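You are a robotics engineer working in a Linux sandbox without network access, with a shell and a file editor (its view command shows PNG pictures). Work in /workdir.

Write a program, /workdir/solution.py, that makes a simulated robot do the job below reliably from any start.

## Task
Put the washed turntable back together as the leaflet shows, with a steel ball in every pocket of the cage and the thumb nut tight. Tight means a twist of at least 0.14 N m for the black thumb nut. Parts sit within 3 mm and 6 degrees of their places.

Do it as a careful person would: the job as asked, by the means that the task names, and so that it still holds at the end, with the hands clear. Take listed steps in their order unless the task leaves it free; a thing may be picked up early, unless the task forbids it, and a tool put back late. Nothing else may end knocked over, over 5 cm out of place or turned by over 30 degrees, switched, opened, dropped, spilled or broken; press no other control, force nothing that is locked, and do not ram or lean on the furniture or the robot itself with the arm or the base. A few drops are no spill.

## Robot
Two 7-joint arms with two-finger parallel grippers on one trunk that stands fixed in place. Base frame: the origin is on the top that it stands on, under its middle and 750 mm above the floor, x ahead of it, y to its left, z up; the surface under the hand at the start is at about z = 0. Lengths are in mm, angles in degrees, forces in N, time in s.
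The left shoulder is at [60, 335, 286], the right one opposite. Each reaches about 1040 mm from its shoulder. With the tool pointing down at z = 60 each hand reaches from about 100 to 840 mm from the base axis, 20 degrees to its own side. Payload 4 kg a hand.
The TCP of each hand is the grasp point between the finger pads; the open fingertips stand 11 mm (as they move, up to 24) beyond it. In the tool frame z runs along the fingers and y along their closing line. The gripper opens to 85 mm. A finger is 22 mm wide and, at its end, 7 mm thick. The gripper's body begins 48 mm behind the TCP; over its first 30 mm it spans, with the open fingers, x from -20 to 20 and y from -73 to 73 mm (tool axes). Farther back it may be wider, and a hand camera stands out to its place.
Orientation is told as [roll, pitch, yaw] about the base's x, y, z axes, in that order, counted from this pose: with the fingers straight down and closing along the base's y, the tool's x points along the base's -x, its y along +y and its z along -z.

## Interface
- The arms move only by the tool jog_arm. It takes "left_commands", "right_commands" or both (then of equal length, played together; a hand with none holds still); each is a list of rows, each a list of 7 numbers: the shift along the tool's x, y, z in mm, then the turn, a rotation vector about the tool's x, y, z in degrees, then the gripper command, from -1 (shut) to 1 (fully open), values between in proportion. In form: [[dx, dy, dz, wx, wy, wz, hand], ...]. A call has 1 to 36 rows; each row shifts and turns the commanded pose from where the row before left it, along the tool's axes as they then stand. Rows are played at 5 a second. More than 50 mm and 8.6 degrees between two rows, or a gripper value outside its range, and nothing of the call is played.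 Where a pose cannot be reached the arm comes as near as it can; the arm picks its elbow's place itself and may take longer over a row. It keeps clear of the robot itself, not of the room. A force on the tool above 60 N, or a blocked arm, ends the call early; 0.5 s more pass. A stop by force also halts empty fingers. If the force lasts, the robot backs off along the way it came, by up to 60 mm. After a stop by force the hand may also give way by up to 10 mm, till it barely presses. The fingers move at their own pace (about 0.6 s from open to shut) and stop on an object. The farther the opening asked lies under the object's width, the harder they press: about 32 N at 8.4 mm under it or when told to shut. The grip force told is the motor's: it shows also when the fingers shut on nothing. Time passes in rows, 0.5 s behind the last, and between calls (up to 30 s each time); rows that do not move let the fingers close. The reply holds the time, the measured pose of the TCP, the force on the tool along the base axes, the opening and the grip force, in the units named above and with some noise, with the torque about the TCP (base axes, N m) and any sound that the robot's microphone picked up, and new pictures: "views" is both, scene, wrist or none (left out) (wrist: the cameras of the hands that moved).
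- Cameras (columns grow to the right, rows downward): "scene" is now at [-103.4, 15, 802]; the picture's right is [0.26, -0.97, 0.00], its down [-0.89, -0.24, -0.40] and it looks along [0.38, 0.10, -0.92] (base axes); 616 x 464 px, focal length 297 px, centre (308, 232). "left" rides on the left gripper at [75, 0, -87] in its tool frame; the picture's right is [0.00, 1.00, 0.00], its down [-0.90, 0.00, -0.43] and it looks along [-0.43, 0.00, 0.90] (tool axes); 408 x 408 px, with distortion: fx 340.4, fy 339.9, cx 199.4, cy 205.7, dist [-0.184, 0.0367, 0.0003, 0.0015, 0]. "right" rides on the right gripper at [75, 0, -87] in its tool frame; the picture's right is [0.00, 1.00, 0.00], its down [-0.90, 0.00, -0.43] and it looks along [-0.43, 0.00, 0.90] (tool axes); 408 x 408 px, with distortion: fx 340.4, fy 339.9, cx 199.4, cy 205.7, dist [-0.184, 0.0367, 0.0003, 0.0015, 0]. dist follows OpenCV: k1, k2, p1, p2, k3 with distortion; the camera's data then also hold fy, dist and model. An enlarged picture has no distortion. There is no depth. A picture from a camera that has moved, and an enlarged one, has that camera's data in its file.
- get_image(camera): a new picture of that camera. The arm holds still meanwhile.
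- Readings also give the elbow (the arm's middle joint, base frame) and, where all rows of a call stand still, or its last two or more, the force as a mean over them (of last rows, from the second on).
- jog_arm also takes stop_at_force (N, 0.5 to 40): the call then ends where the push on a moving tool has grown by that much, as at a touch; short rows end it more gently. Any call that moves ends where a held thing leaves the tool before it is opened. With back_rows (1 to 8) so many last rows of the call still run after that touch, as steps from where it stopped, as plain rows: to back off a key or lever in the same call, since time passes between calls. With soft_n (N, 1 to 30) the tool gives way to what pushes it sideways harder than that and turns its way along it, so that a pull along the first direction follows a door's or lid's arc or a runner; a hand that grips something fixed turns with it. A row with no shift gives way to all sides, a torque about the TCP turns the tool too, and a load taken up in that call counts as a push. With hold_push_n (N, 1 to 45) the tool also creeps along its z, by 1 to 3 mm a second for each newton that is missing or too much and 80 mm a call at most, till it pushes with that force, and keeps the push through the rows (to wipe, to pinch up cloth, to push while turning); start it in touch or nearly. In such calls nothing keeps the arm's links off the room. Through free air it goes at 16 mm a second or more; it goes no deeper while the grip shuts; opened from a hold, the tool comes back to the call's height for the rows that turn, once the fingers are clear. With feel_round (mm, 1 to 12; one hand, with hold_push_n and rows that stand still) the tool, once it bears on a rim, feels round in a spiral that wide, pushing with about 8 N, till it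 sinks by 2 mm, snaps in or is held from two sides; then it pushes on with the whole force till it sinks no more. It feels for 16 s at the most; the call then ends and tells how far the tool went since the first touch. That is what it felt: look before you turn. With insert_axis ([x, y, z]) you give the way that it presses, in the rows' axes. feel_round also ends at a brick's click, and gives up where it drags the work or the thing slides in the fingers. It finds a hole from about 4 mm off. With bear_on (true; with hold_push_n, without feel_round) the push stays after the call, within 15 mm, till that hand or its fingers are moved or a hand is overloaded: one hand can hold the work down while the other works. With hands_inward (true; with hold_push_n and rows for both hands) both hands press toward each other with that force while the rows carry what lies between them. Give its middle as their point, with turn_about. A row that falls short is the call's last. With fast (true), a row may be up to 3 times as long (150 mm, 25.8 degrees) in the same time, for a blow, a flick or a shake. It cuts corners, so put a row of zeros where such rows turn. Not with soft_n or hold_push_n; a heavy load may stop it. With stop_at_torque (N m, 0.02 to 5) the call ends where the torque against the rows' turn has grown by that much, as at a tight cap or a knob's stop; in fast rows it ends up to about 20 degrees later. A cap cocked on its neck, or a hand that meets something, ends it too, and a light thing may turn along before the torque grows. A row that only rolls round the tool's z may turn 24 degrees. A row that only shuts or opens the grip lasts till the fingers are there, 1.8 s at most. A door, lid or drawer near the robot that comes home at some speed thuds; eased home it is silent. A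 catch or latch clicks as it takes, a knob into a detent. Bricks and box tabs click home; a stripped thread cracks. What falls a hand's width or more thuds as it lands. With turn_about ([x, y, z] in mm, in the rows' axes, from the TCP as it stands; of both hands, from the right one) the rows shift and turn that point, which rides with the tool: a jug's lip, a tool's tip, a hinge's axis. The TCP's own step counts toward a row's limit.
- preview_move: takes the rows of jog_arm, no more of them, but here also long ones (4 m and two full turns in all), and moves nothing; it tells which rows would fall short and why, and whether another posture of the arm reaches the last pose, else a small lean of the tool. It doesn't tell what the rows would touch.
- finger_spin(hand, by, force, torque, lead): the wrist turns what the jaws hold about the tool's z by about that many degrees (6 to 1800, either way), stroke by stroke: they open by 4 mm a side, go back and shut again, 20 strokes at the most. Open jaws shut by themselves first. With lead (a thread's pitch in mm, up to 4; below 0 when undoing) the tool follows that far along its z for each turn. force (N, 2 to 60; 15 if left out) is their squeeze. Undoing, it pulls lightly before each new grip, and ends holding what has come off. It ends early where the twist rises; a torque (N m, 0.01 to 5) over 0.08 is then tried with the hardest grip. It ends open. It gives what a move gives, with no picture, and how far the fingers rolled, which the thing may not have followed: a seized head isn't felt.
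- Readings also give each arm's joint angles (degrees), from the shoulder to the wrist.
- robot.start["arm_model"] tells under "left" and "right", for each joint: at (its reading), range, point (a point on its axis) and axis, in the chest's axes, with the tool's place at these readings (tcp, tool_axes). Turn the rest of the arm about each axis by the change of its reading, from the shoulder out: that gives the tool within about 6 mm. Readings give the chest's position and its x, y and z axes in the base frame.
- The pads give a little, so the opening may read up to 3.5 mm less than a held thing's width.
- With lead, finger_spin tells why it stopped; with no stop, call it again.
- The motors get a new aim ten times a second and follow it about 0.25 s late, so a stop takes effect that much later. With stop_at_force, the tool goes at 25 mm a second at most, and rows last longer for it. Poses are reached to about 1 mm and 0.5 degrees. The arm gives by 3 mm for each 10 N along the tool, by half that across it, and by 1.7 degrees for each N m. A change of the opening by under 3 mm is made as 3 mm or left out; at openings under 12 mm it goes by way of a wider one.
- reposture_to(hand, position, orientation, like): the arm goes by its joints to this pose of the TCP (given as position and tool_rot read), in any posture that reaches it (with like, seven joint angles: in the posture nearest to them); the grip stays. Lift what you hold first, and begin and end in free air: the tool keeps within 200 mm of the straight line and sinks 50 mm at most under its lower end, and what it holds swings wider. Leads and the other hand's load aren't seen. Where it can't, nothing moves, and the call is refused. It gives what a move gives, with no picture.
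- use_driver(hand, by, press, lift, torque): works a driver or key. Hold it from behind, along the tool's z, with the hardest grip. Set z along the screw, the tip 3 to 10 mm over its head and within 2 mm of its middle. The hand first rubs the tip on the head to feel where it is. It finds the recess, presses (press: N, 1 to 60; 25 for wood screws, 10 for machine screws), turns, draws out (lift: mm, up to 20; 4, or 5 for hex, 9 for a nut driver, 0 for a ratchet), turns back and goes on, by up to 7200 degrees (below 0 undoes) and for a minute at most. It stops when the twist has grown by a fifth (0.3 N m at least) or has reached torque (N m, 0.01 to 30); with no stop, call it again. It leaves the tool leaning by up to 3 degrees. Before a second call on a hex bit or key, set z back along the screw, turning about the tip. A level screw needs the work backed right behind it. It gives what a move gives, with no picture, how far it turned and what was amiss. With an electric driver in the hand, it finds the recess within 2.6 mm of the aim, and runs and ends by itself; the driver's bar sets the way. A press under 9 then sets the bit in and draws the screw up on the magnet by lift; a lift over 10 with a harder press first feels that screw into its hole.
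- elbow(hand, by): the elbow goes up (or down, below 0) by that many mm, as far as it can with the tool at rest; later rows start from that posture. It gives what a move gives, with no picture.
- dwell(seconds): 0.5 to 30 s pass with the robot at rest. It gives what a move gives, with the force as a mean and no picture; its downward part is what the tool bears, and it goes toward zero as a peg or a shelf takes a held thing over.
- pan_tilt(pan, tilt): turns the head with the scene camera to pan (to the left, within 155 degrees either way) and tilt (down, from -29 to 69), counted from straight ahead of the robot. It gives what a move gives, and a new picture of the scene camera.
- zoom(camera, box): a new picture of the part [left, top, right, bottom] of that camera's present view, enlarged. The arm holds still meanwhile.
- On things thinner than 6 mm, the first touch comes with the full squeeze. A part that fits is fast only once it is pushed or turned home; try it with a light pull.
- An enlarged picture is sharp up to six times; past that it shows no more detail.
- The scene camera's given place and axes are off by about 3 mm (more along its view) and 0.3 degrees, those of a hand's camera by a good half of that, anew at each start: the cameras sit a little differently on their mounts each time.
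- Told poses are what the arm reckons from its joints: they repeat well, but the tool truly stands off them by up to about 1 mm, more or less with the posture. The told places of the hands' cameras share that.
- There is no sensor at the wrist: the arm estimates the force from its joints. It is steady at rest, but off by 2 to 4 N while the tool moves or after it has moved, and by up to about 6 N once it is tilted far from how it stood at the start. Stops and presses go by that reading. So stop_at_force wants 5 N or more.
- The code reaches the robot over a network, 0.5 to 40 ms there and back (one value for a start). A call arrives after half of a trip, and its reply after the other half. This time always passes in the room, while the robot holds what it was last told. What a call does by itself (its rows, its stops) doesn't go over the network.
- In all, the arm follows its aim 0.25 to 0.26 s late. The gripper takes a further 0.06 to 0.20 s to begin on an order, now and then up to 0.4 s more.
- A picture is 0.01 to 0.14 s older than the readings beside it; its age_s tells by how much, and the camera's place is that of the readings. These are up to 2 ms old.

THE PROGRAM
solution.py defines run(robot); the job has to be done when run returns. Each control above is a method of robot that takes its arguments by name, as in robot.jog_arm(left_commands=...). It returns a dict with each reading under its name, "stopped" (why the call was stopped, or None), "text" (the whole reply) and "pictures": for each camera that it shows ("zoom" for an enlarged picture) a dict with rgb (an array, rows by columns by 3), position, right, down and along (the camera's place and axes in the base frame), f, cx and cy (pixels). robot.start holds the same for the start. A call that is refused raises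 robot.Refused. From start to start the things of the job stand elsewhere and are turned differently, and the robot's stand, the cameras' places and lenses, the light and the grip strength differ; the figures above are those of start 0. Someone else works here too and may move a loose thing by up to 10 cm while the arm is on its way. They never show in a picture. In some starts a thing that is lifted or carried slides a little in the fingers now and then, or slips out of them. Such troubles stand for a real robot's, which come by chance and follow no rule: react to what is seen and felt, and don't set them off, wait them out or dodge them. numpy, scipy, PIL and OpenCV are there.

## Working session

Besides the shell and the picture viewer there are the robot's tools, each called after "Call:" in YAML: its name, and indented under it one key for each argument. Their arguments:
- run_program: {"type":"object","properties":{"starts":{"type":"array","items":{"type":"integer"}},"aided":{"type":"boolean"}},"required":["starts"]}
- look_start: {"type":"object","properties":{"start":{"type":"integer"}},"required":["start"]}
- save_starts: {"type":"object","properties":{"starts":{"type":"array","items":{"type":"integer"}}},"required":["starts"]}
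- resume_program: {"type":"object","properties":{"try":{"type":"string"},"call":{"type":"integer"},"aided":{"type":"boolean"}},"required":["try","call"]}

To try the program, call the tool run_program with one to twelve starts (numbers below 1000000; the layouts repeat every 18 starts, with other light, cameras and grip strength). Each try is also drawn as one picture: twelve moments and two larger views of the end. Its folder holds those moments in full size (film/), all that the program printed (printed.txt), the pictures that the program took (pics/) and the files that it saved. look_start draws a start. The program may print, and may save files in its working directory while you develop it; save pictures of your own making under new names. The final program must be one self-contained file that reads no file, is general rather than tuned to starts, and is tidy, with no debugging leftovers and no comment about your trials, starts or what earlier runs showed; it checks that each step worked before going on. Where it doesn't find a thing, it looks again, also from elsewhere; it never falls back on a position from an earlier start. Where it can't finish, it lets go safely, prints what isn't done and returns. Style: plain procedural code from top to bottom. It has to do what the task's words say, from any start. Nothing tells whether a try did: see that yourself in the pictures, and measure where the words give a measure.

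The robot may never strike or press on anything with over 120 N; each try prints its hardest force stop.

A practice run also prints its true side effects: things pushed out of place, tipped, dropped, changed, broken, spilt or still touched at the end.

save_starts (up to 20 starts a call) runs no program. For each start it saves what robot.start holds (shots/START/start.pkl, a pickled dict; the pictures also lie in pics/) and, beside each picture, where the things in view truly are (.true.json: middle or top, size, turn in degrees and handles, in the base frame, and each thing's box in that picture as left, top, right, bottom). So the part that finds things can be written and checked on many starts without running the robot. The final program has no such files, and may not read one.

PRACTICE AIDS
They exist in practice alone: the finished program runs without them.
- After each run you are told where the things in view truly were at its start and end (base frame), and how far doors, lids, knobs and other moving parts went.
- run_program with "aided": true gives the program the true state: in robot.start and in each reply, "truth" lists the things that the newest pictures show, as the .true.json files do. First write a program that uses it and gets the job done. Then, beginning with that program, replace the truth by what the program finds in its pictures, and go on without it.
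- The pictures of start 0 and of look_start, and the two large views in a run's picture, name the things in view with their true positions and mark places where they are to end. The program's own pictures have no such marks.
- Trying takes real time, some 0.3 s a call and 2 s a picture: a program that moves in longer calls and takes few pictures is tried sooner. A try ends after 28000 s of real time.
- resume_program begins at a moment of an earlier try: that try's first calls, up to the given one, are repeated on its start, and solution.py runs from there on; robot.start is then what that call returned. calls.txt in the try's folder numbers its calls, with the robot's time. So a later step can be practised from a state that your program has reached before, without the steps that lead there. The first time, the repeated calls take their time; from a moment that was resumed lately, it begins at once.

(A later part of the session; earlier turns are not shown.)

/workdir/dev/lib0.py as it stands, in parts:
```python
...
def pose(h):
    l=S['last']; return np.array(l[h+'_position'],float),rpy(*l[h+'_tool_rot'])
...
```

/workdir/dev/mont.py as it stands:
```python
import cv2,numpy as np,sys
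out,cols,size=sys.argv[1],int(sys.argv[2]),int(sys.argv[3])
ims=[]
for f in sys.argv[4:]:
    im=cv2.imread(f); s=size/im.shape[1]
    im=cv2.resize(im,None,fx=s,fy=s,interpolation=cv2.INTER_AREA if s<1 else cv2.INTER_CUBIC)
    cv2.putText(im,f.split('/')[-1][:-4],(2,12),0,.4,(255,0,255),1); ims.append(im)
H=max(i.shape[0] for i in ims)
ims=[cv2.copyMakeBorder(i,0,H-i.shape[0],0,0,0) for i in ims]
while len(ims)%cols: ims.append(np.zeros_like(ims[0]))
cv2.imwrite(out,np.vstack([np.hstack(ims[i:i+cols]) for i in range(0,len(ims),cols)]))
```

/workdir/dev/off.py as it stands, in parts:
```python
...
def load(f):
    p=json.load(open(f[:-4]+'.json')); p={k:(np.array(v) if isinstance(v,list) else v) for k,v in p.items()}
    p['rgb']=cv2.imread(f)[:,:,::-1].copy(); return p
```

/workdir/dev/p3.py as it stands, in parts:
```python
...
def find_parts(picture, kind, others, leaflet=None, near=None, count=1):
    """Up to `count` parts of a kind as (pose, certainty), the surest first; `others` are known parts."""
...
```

```bash
cd /workdir && python3 -c "
import pickle
for i in range(18):
    d=pickle.load(open(f'shots/{i}/start.pkl','rb'))
    print(i,d['left_position'],d['left_joint angles'],'|',d['right_position'],d['right_joint angles'],d['chest position'])
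"; cat runs/008_start15/calls.txt | head -8 | cut -c1-200; python3 -c "
import pickle,numpy as np
for i in (0,15):
  d=pickle.load(open(f'data/s{i}.pkl','rb'))
  for t in d['truth']: print(t)
"
```

```text
0 [423.1, 180.2, 333.9] [-1.1, 13.7, -30.0, 87.8, 6.9, 80.4, 150.6] | [429.2, -165.8, 266.3] [-8.4, 20.8, -44.1, 95.2, 15.3, 70.1, 140.9] [-0.2, -0.1, 285.9]
1 [440.9, 318.8, 347.6] [-51.0, 32.5, -88.4, 87.0, 32.5, 91.6, 143.9] | [375.9, -14.7, 286.6] [42.6, 20.1, -3.1, 85.7, 1.1, 74.3, 134.2] [0.1, -0.0, 285.7]
2 [427.9, 335.1, 349.7] [-55.7, 34.7, -94.7, 88.8, 34.7, 93.6, 142.5] | [375.0, -35.0, 300.2] [38.3, 17.8, -6.4, 86.5, 2.1, 75.8, 135.1] [-0.0, -0.2, 285.9]
3 [445.0, 115.8, 320.3] [6.8, 21.5, -32.7, 81.0, 11.4, 80.9, 140.0] | [496.8, -220.1, 274.2] [-22.6, 32.9, -60.9, 85.4, 29.0, 78.6, 140.1] [0.1, -0.0, 285.7]
4 [491.3, 231.6, 272.2] [-14.8, 25.4, -41.3, 87.3, 17.2, 73.8, 151.4] | [362.7, -99.3, 358.2] [24.5, 10.1, -15.3, 86.2, 2.5, 84.1, 140.0] [-0.1, -0.1, 285.8]
5 [427.1, 170.3, 350.7] [4.1, 13.9, -25.2, 83.9, 5.9, 83.6, 150.7] | [437.3, -141.7, 341.0] [-2.0, 19.5, -40.7, 81.4, 12.7, 83.7, 141.6] [-0.2, -0.1, 285.9]
6 [413.7, 199.8, 325.5] [-28.5, 20.8, -67.4, 91.0, 19.4, 81.3, 139.4] | [513.9, -278.6, 275.1] [-33.4, 40.2, -73.8, 83.8, 38.5, 84.3, 139.9] [0.0, -0.1, 285.8]
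7 [379.1, 260.6, 338.3] [-51.9, 31.1, -99.8, 96.8, 30.7, 89.2, 129.9] | [437.3, -142.2, 277.7] [0.6, 20.9, -36.0, 90.7, 12.7, 72.5, 141.4] [0.1, -0.1, 285.7]
8 [449.1, 96.8, 295.0] [13.6, 22.9, -25.8, 82.4, 10.0, 77.0, 140.2] | [473.6, -266.4, 297.8] [-37.1, 36.7, -80.0, 88.0, 36.2, 85.6, 136.4] [0.1, 0.0, 285.8]
9 [419.4, 187.9, 288.4] [-8.1, 15.8, -38.1, 95.3, 10.2, 72.5, 147.9] | [504.9, -199.9, 252.6] [-14.3, 32.0, -49.8, 85.5, 24.8, 74.2, 142.1] [-0.0, 0.0, 285.8]
10 [441.5, 128.7, 277.1] [2.0, 22.6, -37.0, 88.8, 14.0, 73.3, 139.0] | [430.9, -160.6, 356.0] [-4.5, 17.0, -40.3, 81.5, 11.2, 85.4, 145.0] [0.2, -0.1, 285.9]
11 [469.7, 273.6, 314.5] [-35.3, 27.7, -67.2, 86.5, 25.7, 82.7, 147.1] | [443.3, -124.2, 275.6] [3.0, 22.9, -36.3, 88.6, 14.0, 73.0, 138.7] [-0.1, 0.1, 285.8]
12 [502.1, 208.7, 256.7] [-16.2, 31.4, -51.1, 85.9, 24.9, 74.5, 142.5] | [435.0, -148.5, 330.2] [-2.6, 18.9, -39.7, 84.0, 12.1, 81.5, 142.6] [-0.1, 0.1, 285.8]
13 [398.5, 228.9, 306.7] [-15.5, 9.9, -37.6, 98.0, 6.3, 74.3, 156.5] | [446.3, -107.7, 314.7] [7.9, 22.3, -32.6, 80.9, 11.8, 80.3, 139.5] [0.1, -0.1, 285.8]
14 [425.8, 174.0, 310.5] [-6.3, 16.6, -38.8, 90.3, 10.6, 76.8, 146.2] | [491.7, -231.5, 296.7] [-26.0, 32.3, -65.0, 83.7, 29.3, 82.3, 140.6] [0.2, 0.1, 285.8]
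15 [538.8, 70.5, 301.3] [15.2, 36.0, -27.2, 60.7, 15.6, 86.6, 141.2] | [413.0, -353.5, 306.8] [115.1, -40.5, 76.6, 100.7, 39.2, 90.4, 137.8] [-0.2, 0.0, 285.7]
16 [439.3, 136.0, 331.1] [1.0, 19.7, -37.3, 82.4, 12.0, 81.8, 141.7] | [433.9, -152.3, 338.4] [-5.2, 18.9, -43.0, 83.2, 12.9, 82.9, 142.2] [0.1, -0.1, 285.7]
17 [427.1, 170.5, 353.1] [4.3, 13.7, -24.9, 83.6, 5.8, 83.9, 150.8] | [434.0, -152.2, 270.3] [-2.7, 20.8, -38.7, 93.0, 13.5, 70.9, 141.4] [0.0, 0.0, 286.0]
1 3.3 s jog_arm
2 5.8 s jog_arm
3 5.8 s preview_move
4 7.6 s jog_arm
5 8.3 s jog_arm
6 9.1 s jog_arm
7 9.8 s jog_arm
8 10.5 s jog_arm
{'name': 'turntable foot', 'centre': [356.0, 44.0, 54.0], 'size': [156.0, 156.0, 88.0], 'yaw': -90.0, 'tilt': 0, 'foot_top_z': [10.0, 98.0]}
{'name': 'yellow ball cage', 'centre': [415.0, 243.0, 17.0], 'size': [92.0, 92.0, 15.0], 'yaw': -109.0, 'tilt': 0, 'foot_top_z': [10.0, 25.0]}
{'name': 'steel ball', 'centre': [466.0, 47.0, 18.0], 'size': [16.0, 16.0, 16.0], 'yaw': -172.0, 'tilt': 0, 'foot_top_z': [10.0, 26.0]}
{'name': 'steel ball', 'centre': [489.0, -235.0, 18.0], 'size': [16.0, 16.0, 16.0], 'yaw': 29.0, 'tilt': 0, 'foot_top_z': [10.0, 26.0]}
{'name': 'turntable hub', 'centre': [440.0, -138.0, 22.0], 'size': [90.0, 90.0, 24.0], 'yaw': -71.0, 'tilt': 0, 'foot_top_z': [10.0, 34.0]}
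{'name': 'brass collar', 'centre': [52.0, -116.0, 4.0], 'size': [24.0, 24.0, 8.0], 'yaw': -177.0, 'tilt': 0, 'foot_top_z': [0.0, 8.0]}
{'name': 'white turntable plate', 'centre': [426.0, 429.0, 37.0], 'size': [180.0, 180.0, 54.0], 'yaw': -95.0, 'tilt': 0, 'foot_top_z': [10.0, 64.0]}
{'name': 'black thumb nut', 'centre': [325.0, -283.0, 17.0], 'size': [29.0, 29.0, 14.0], 'yaw': -138.0, 'tilt': 0, 'foot_top_z': [10.0, 24.0]}
{'name': 'turntable leaflet', 'centre': [620.0, 30.0, 133.0], 'size': [420.0, 193.0, 265.0], 'yaw': -90.0, 'tilt': 0, 'foot_top_z': [0.0, 265.0]}
{'name': 'turntable ware board', 'centre': [356.0, 44.0, 6.0], 'size': [800.0, 320.0, 12.0], 'yaw': -90.0, 'tilt': 0, 'foot_top_z': [0.0, 13.0]}
{'name': 'steel ball', 'centre': [219.0, 119.0, 18.0], 'size': [16.0, 16.0, 16.0], 'yaw': 125.0, 'tilt': 0, 'foot_top_z': [10.0, 26.0]}
{'name': 'steel ball', 'centre': [200.0, -171.0, 18.0], 'size': [16.0, 16.0, 16.0], 'yaw': -102.0, 'tilt': 0, 'foot_top_z': [10.0, 26.0]}
{'name': 'steel ball', 'centre': [196.0, -135.0, 18.0], 'size': [16.0, 16.0, 16.0], 'yaw': -3.0, 'tilt': 0, 'foot_top_z': [10.0, 26.0]}
{'name': 'steel ball', 'centre': [240.0, -228.0, 18.0], 'size': [16.0, 16.0, 16.0], 'yaw': -134.0, 'tilt': 0, 'foot_top_z': [10.0, 26.0]}
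{'name': 'turntable foot', 'centre': [346.0, 49.0, 54.0], 'size': [156.0, 156.0, 88.0], 'yaw': -90.0, 'tilt': 0, 'foot_top_z': [10.0, 98.0]}
{'name': 'yellow ball cage', 'centre': [198.0, 289.0, 17.0], 'size': [92.0, 92.0, 15.0], 'yaw': 54.0, 'tilt': 0, 'foot_top_z': [10.0, 25.0]}
{'name': 'steel ball', 'centre': [276.0, -200.0, 18.0], 'size': [16.0, 16.0, 16.0], 'yaw': 29.0, 'tilt': 0, 'foot_top_z': [10.0, 26.0]}
{'name': 'steel ball', 'centre': [435.0, -288.0, 18.0], 'size': [16.0, 16.0, 16.0], 'yaw': -70.0, 'tilt': 0, 'foot_top_z': [10.0, 26.0]}
{'name': 'steel ball', 'centre': [187.0, -68.0, 18.0], 'size': [16.0, 16.0, 16.0], 'yaw': -12.0, 'tilt': 0, 'foot_top_z': [10.0, 26.0]}
{'name': 'steel ball', 'centre': [505.0, -192.0, 18.0], 'size': [16.0, 16.0, 16.0], 'yaw': -114.0, 'tilt': 0, 'foot_top_z': [10.0, 26.0]}
{'name': 'steel ball', 'centre': [357.0, -287.0, 18.0], 'size': [16.0, 16.0, 16.0], 'yaw': -170.0, 'tilt': 0, 'foot_top_z': [10.0, 26.0]}
{'name': 'turntable hub', 'centre': [411.0, -111.0, 22.0], 'size': [90.0, 90.0, 24.0], 'yaw': -90.0, 'tilt': 0, 'foot_top_z': [10.0, 34.0]}
{'name': 'brass collar', 'centre': [324.0, -170.0, 14.0], 'size': [24.0, 24.0, 8.0], 'yaw': 177.0, 'tilt': 0, 'foot_top_z': [10.0, 18.0]}
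{'name': 'white turntable plate', 'centre': [391.0, 405.0, 37.0], 'size': [180.0, 180.0, 54.0], 'yaw': 88.0, 'tilt': 0, 'foot_top_z': [10.0, 64.0]}
{'name': 'black thumb nut', 'centre': [452.0, -238.0, 17.0], 'size': [29.0, 29.0, 14.0], 'yaw': -95.0, 'tilt': 0, 'foot_top_z': [10.0, 24.0]}
{'name': 'turntable leaflet', 'centre': [620.0, 30.0, 133.0], 'size': [420.0, 193.0, 265.0], 'yaw': -90.0, 'tilt': 0, 'foot_top_z': [0.0, 265.0]}
{'name': 'turntable ware board', 'centre': [346.0, 49.0, 6.0], 'size': [800.0, 320.0, 12.0], 'yaw': -90.0, 'tilt': 0, 'foot_top_z': [0.0, 13.0]}
{'name': 'steel ball', 'centre': [187.0, 97.0, 18.0], 'size': [16.0, 16.0, 16.0], 'yaw': -65.0, 'tilt': 0, 'foot_top_z': [10.0, 26.0]}
```

```bash
cd /workdir && sed -n '44,200p' runs/007_start9/solution.py; head -c 1500 runs/007_start9/printed.txt; python3 - <<'E'
import pickle,numpy as np
for i in range(18):
  d=pickle.load(open(f'data/s{i}.pkl','rb'))
  T={}
  for t in d['truth']: T.setdefault(t['name'].split()[-1],[]).append(t)
  print(i,' '.join(f"{k}{tuple(int(v) for v in T[k][0]['centre'][:2])}"+(f"t{T[k][0]['tilt']}" if T[k][0]['tilt'] else '') for k in('board','foot','plate','cage','hub','collar','nut')))
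E
```

```text
    S['robot']=robot; note(robot.start)
TR={}
def tr(r):
    for t in r.get('truth') or []:
        TR[(t['name'],tuple(np.round(np.array(t['centre'])/4)))]=t
def run(robot):
    begin(robot); tr(robot.start)
    move('left',[330,380,380],rpy(0,0,45)); move('right',[330,-380,380],rpy(0,0,-45))
    r=robot.pan_tilt(pan=10,tilt=62); tr(r); p=r['pictures']['scene']
    u=proj(p,[[x,y,0] for x in(-40,640) for y in(-450,680)])
    lo=np.maximum(u.min(0),0); hi=np.minimum(u.max(0),[616,464])
    n=np.ceil((hi-lo-12)/[142,104]).astype(int); tiles=[]
    for a in np.linspace(lo[0],hi[0]-154,n[0]).astype(int):
        for b in np.linspace(lo[1],hi[1]-116,n[1]).astype(int):
            r=robot.zoom(camera='scene',box=[int(a),int(b),int(a)+154,int(b)+116]); tr(r); tiles.append(r['pictures']['zoom'])
    looks=[]
    things=[t for t in TR.values() if t['name'].split()[-1] in('ball','nut','collar','hub','cage','foot')]
    rng=np.random.default_rng(int(robot.start['left_position'][0]*10))
    balls=[t for t in things if 'ball'==t['name'].split()[-1]]; rng.shuffle(balls)
    things=[t for t in things if t not in balls[3:]]
    plan={'left':[],'right':[]}
    for t in things:
        c=np.array(t['centre']); d={h:np.hypot(c[0]-60,c[1]-y) for h,y in(('left',335),('right',-335))}
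        h=min(d,key=lambda h:abs(d[h]-430)); plan[h].append(t)
    for h,sg in(('left',1),('right',-1)):
        for t in sorted(plan[h],key=lambda t:-sg*t['centre'][1]):
            c=np.array(t['centre']); big=t['size'][0]>50
            move(h,[c[0],c[1],170 if t['size'][0]>100 or c[0]>520 else 140],rpy(0,0,sg*rng.uniform(10,60)),g=1,step=45)
            r=robot.get_image(camera=h); tr(r); q=r['pictures'][h]
            z=zoom(h,q,c+np.r_[rng.uniform(-4,4,2),0],t['size'][0]/2+14)
            looks.append((t,h,q,z,pose(h)))
        move(h,[330,sg*380,380],rpy(0,0,sg*45),step=45)
    print(len(tiles),[(t['centre']) for t in TR.values() if t['name']=='steel ball'])
    pickle.dump(dict(scene=p,tiles=tiles,truth=list(TR.values()),looks=looks),open('log.pkl','wb'))
6 [[478.0, 225.0, 18.0], [274.0, 22.0, 18.0], [209.0, 111.0, 18.0], [228.0, -143.0, 18.0], [140.0, -47.0, 8.0], [328.0, -152.0, 18.0]]
0 board(356, 44) foot(356, 44) plate(426, 429) cage(415, 243) hub(440, -138) collar(52, -116) nut(325, -283)
1 board(356, 144) foot(356, 144) plate(443, 501) cage(243, 342) hub(427, -3) collar(138, 69) nut(541, -124)
2 board(356, 144) foot(393, 167) plate(368, 408) cage(168, 230)t8 hub(412, -32) collar(255, -128) nut(158, -37)
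3 board(356, 144) foot(356, 144) plate(464, 498) cage(192, 345)t12 hub(315, -23)t3 collar(283, -132) nut(257, -193)
4 board(356, 144) foot(356, 144) plate(370, 458) cage(179, 287)t9 hub(442, -50) collar(200, -13) nut(190, -148)t40
5 board(356, 144) foot(356, 144) plate(455, 495) cage(281, 314) hub(371, -208) collar(402, 18) nut(177, -9)
6 board(356, 144) foot(356, 144) plate(400, 517) cage(192, 307)t12 hub(382, -14) collar(199, -129) nut(173, 27)
7 board(349, 152) foot(349, 152) plate(425, 512) cage(275, 322) hub(374, -21) collar(277, -148) nut(459, -113)
8 board(356, 44) foot(356, 44) plate(411, 431) cage(184, 200)t10 hub(155, -103)t7 collar(250, -261) nut(403, -245)
9 board(356, 144) foot(356, 144) plate(416, 419) cage(214, 365) hub(374, -13) collar(448, -187) nut(189, 51)t34
10 board(297, 88) foot(297, 88) plate(387, 457) cage(123, 172)t10 hub(107, -129)t8 collar(387, -64) nut(150, 33)
11 board(356, 144) foot(356, 144) plate(354, 505) cage(440, 324) hub(421, -16) collar(344, -201) nut(210, 93)
12 board(356, 144) foot(379, 166) plate(385, 495) cage(198, 304) hub(170, -123)t8 collar(373, -111) nut(256, -175)
13 board(356, 144) foot(356, 144) plate(412, 511) cage(215, 387) hub(423, -67) collar(267, 19) nut(178, -149)
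14 board(356, 144) foot(356, 144) plate(352, 518) cage(201, 343) hub(421, -16) collar(247, -166) nut(539, -150)
15 board(346, 49) foot(346, 49) plate(391, 405) cage(198, 289) hub(411, -111) collar(324, -170) nut(452, -238)
16 board(356, 144) foot(369, 200) plate(378, 517) cage(209, 311) hub(370, 21) collar(405, -117) nut(273, -150)
17 board(356, 144) foot(389, 194) plate(334, 508) cage(202, 300) hub(366, 19) collar(313, -207) nut(232, -127)
```

```bash
cd /workdir && ls shots/3 shots/3/pics && python3 dev/mont.py tmp/m.png 6 300 $(for i in $(seq 0 17); do echo shots/$i/pics/000_scene.png; done)
```

```text
shots/3:
pics
start.pkl

shots/3/pics:
000_left.json
000_left.png
000_left.true.json
000_right.json
000_right.png
000_right.true.json
000_scene.json
000_scene.png
000_scene.true.json
```

View /workdir/tmp/m.png

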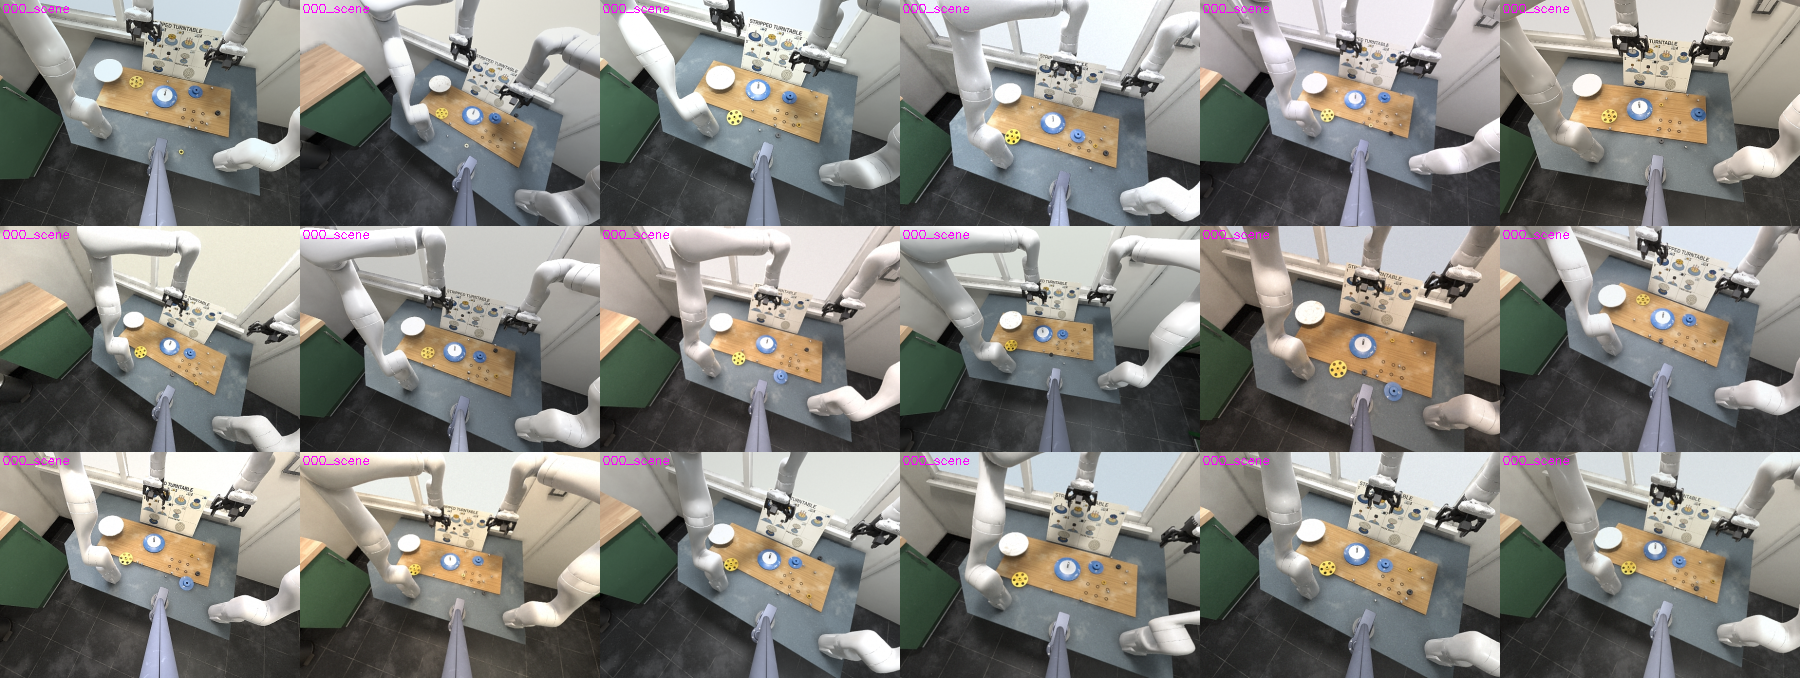

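```bash
cd /workdir && cat > dev/t_hand.py <<'E'
import sys,pickle,time; sys.path.insert(0,'dev')
from t_fit import *
import lib0
exec(open('dev/p3.py').read())
FOUND=0.2
R={}
for i in range(18):
    d=pickle.load(open(f'data/s{i}.pkl','rb'))
    for t,h,q,z,ps in d['looks']:
        k=t['name'].split()[-1]; c=np.array(t['centre'])
        if np.hypot(*(ps[0]-c)[:2])>20: continue
        for tag,p in(('z',z),('full',q)):
            p=dict(p,tool=pose(*ps),gap=85.)
            F=find_parts(p,k,[],None,near=c,count=3)
            good=[s for f,s in F if np.hypot(*(f[:2,3]-c[:2]))<12]
            same=[np.array(u['centre']) for u in d['truth'] if u['name']==t['name']]
            bad=[s for f,s in F if min(np.hypot(*(f[:2,3]-u[:2])) for u in same)>=12 and np.hypot(*(f[:2,3]-c[:2]))<40]
            R.setdefault((k,tag),[]).append((max(good+[0]),max(bad+[0])))
for k,v in R.items():
    v=np.array(v); print(k,len(v),'true',np.round(np.sort(v[:,0])[:6],2),'false',np.round(np.sort(v[:,1])[::-1][:4],2))
E
time python3 dev/t_hand.py
```

```text
('cage', 'z') 12 true [0.93 0.94 0.94 0.95 0.95 0.95] false [0. 0. 0. 0.]
('cage', 'full') 12 true [0.92 0.92 0.94 0.95 0.95 0.95] false [0.34 0.33 0.3  0.28]
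('foot', 'z') 18 true [0.7  0.91 0.95 0.95 0.96 0.96] false [0.38 0.33 0.3  0.  ]
('foot', 'full') 18 true [0.77 0.94 0.95 0.96 0.96 0.96] false [0.49 0.48 0.48 0.28]
('collar', 'z') 18 true [0.88 0.9  0.92 0.93 0.93 0.93] false [0. 0. 0. 0.]
('collar', 'full') 18 true [0.9  0.93 0.94 0.95 0.95 0.95] false [0.55 0.   0.   0.  ]
('ball', 'z') 52 true [0.7  0.76 0.77 0.77 0.78 0.78] false [0. 0. 0. 0.]
('ball', 'full') 52 true [0.63 0.63 0.63 0.64 0.65 0.66] false [0. 0. 0. 0.]
('nut', 'z') 18 true [0.75 0.79 0.8  0.81 0.82 0.82] false [0.38 0.   0.   0.  ]
('nut', 'full') 18 true [0.74 0.76 0.78 0.8  0.8  0.81] false [0. 0. 0. 0.]
('hub', 'z') 18 true [0.85 0.86 0.9  0.92 0.92 0.92] false [0.27 0.   0.   0.  ]
('hub', 'full') 18 true [0.88 0.88 0.9  0.9  0.9  0.9 ] false [0.36 0.28 0.27 0.25]
real	2m15.186s
user	2m8.420s
sys	0m1.884s
```

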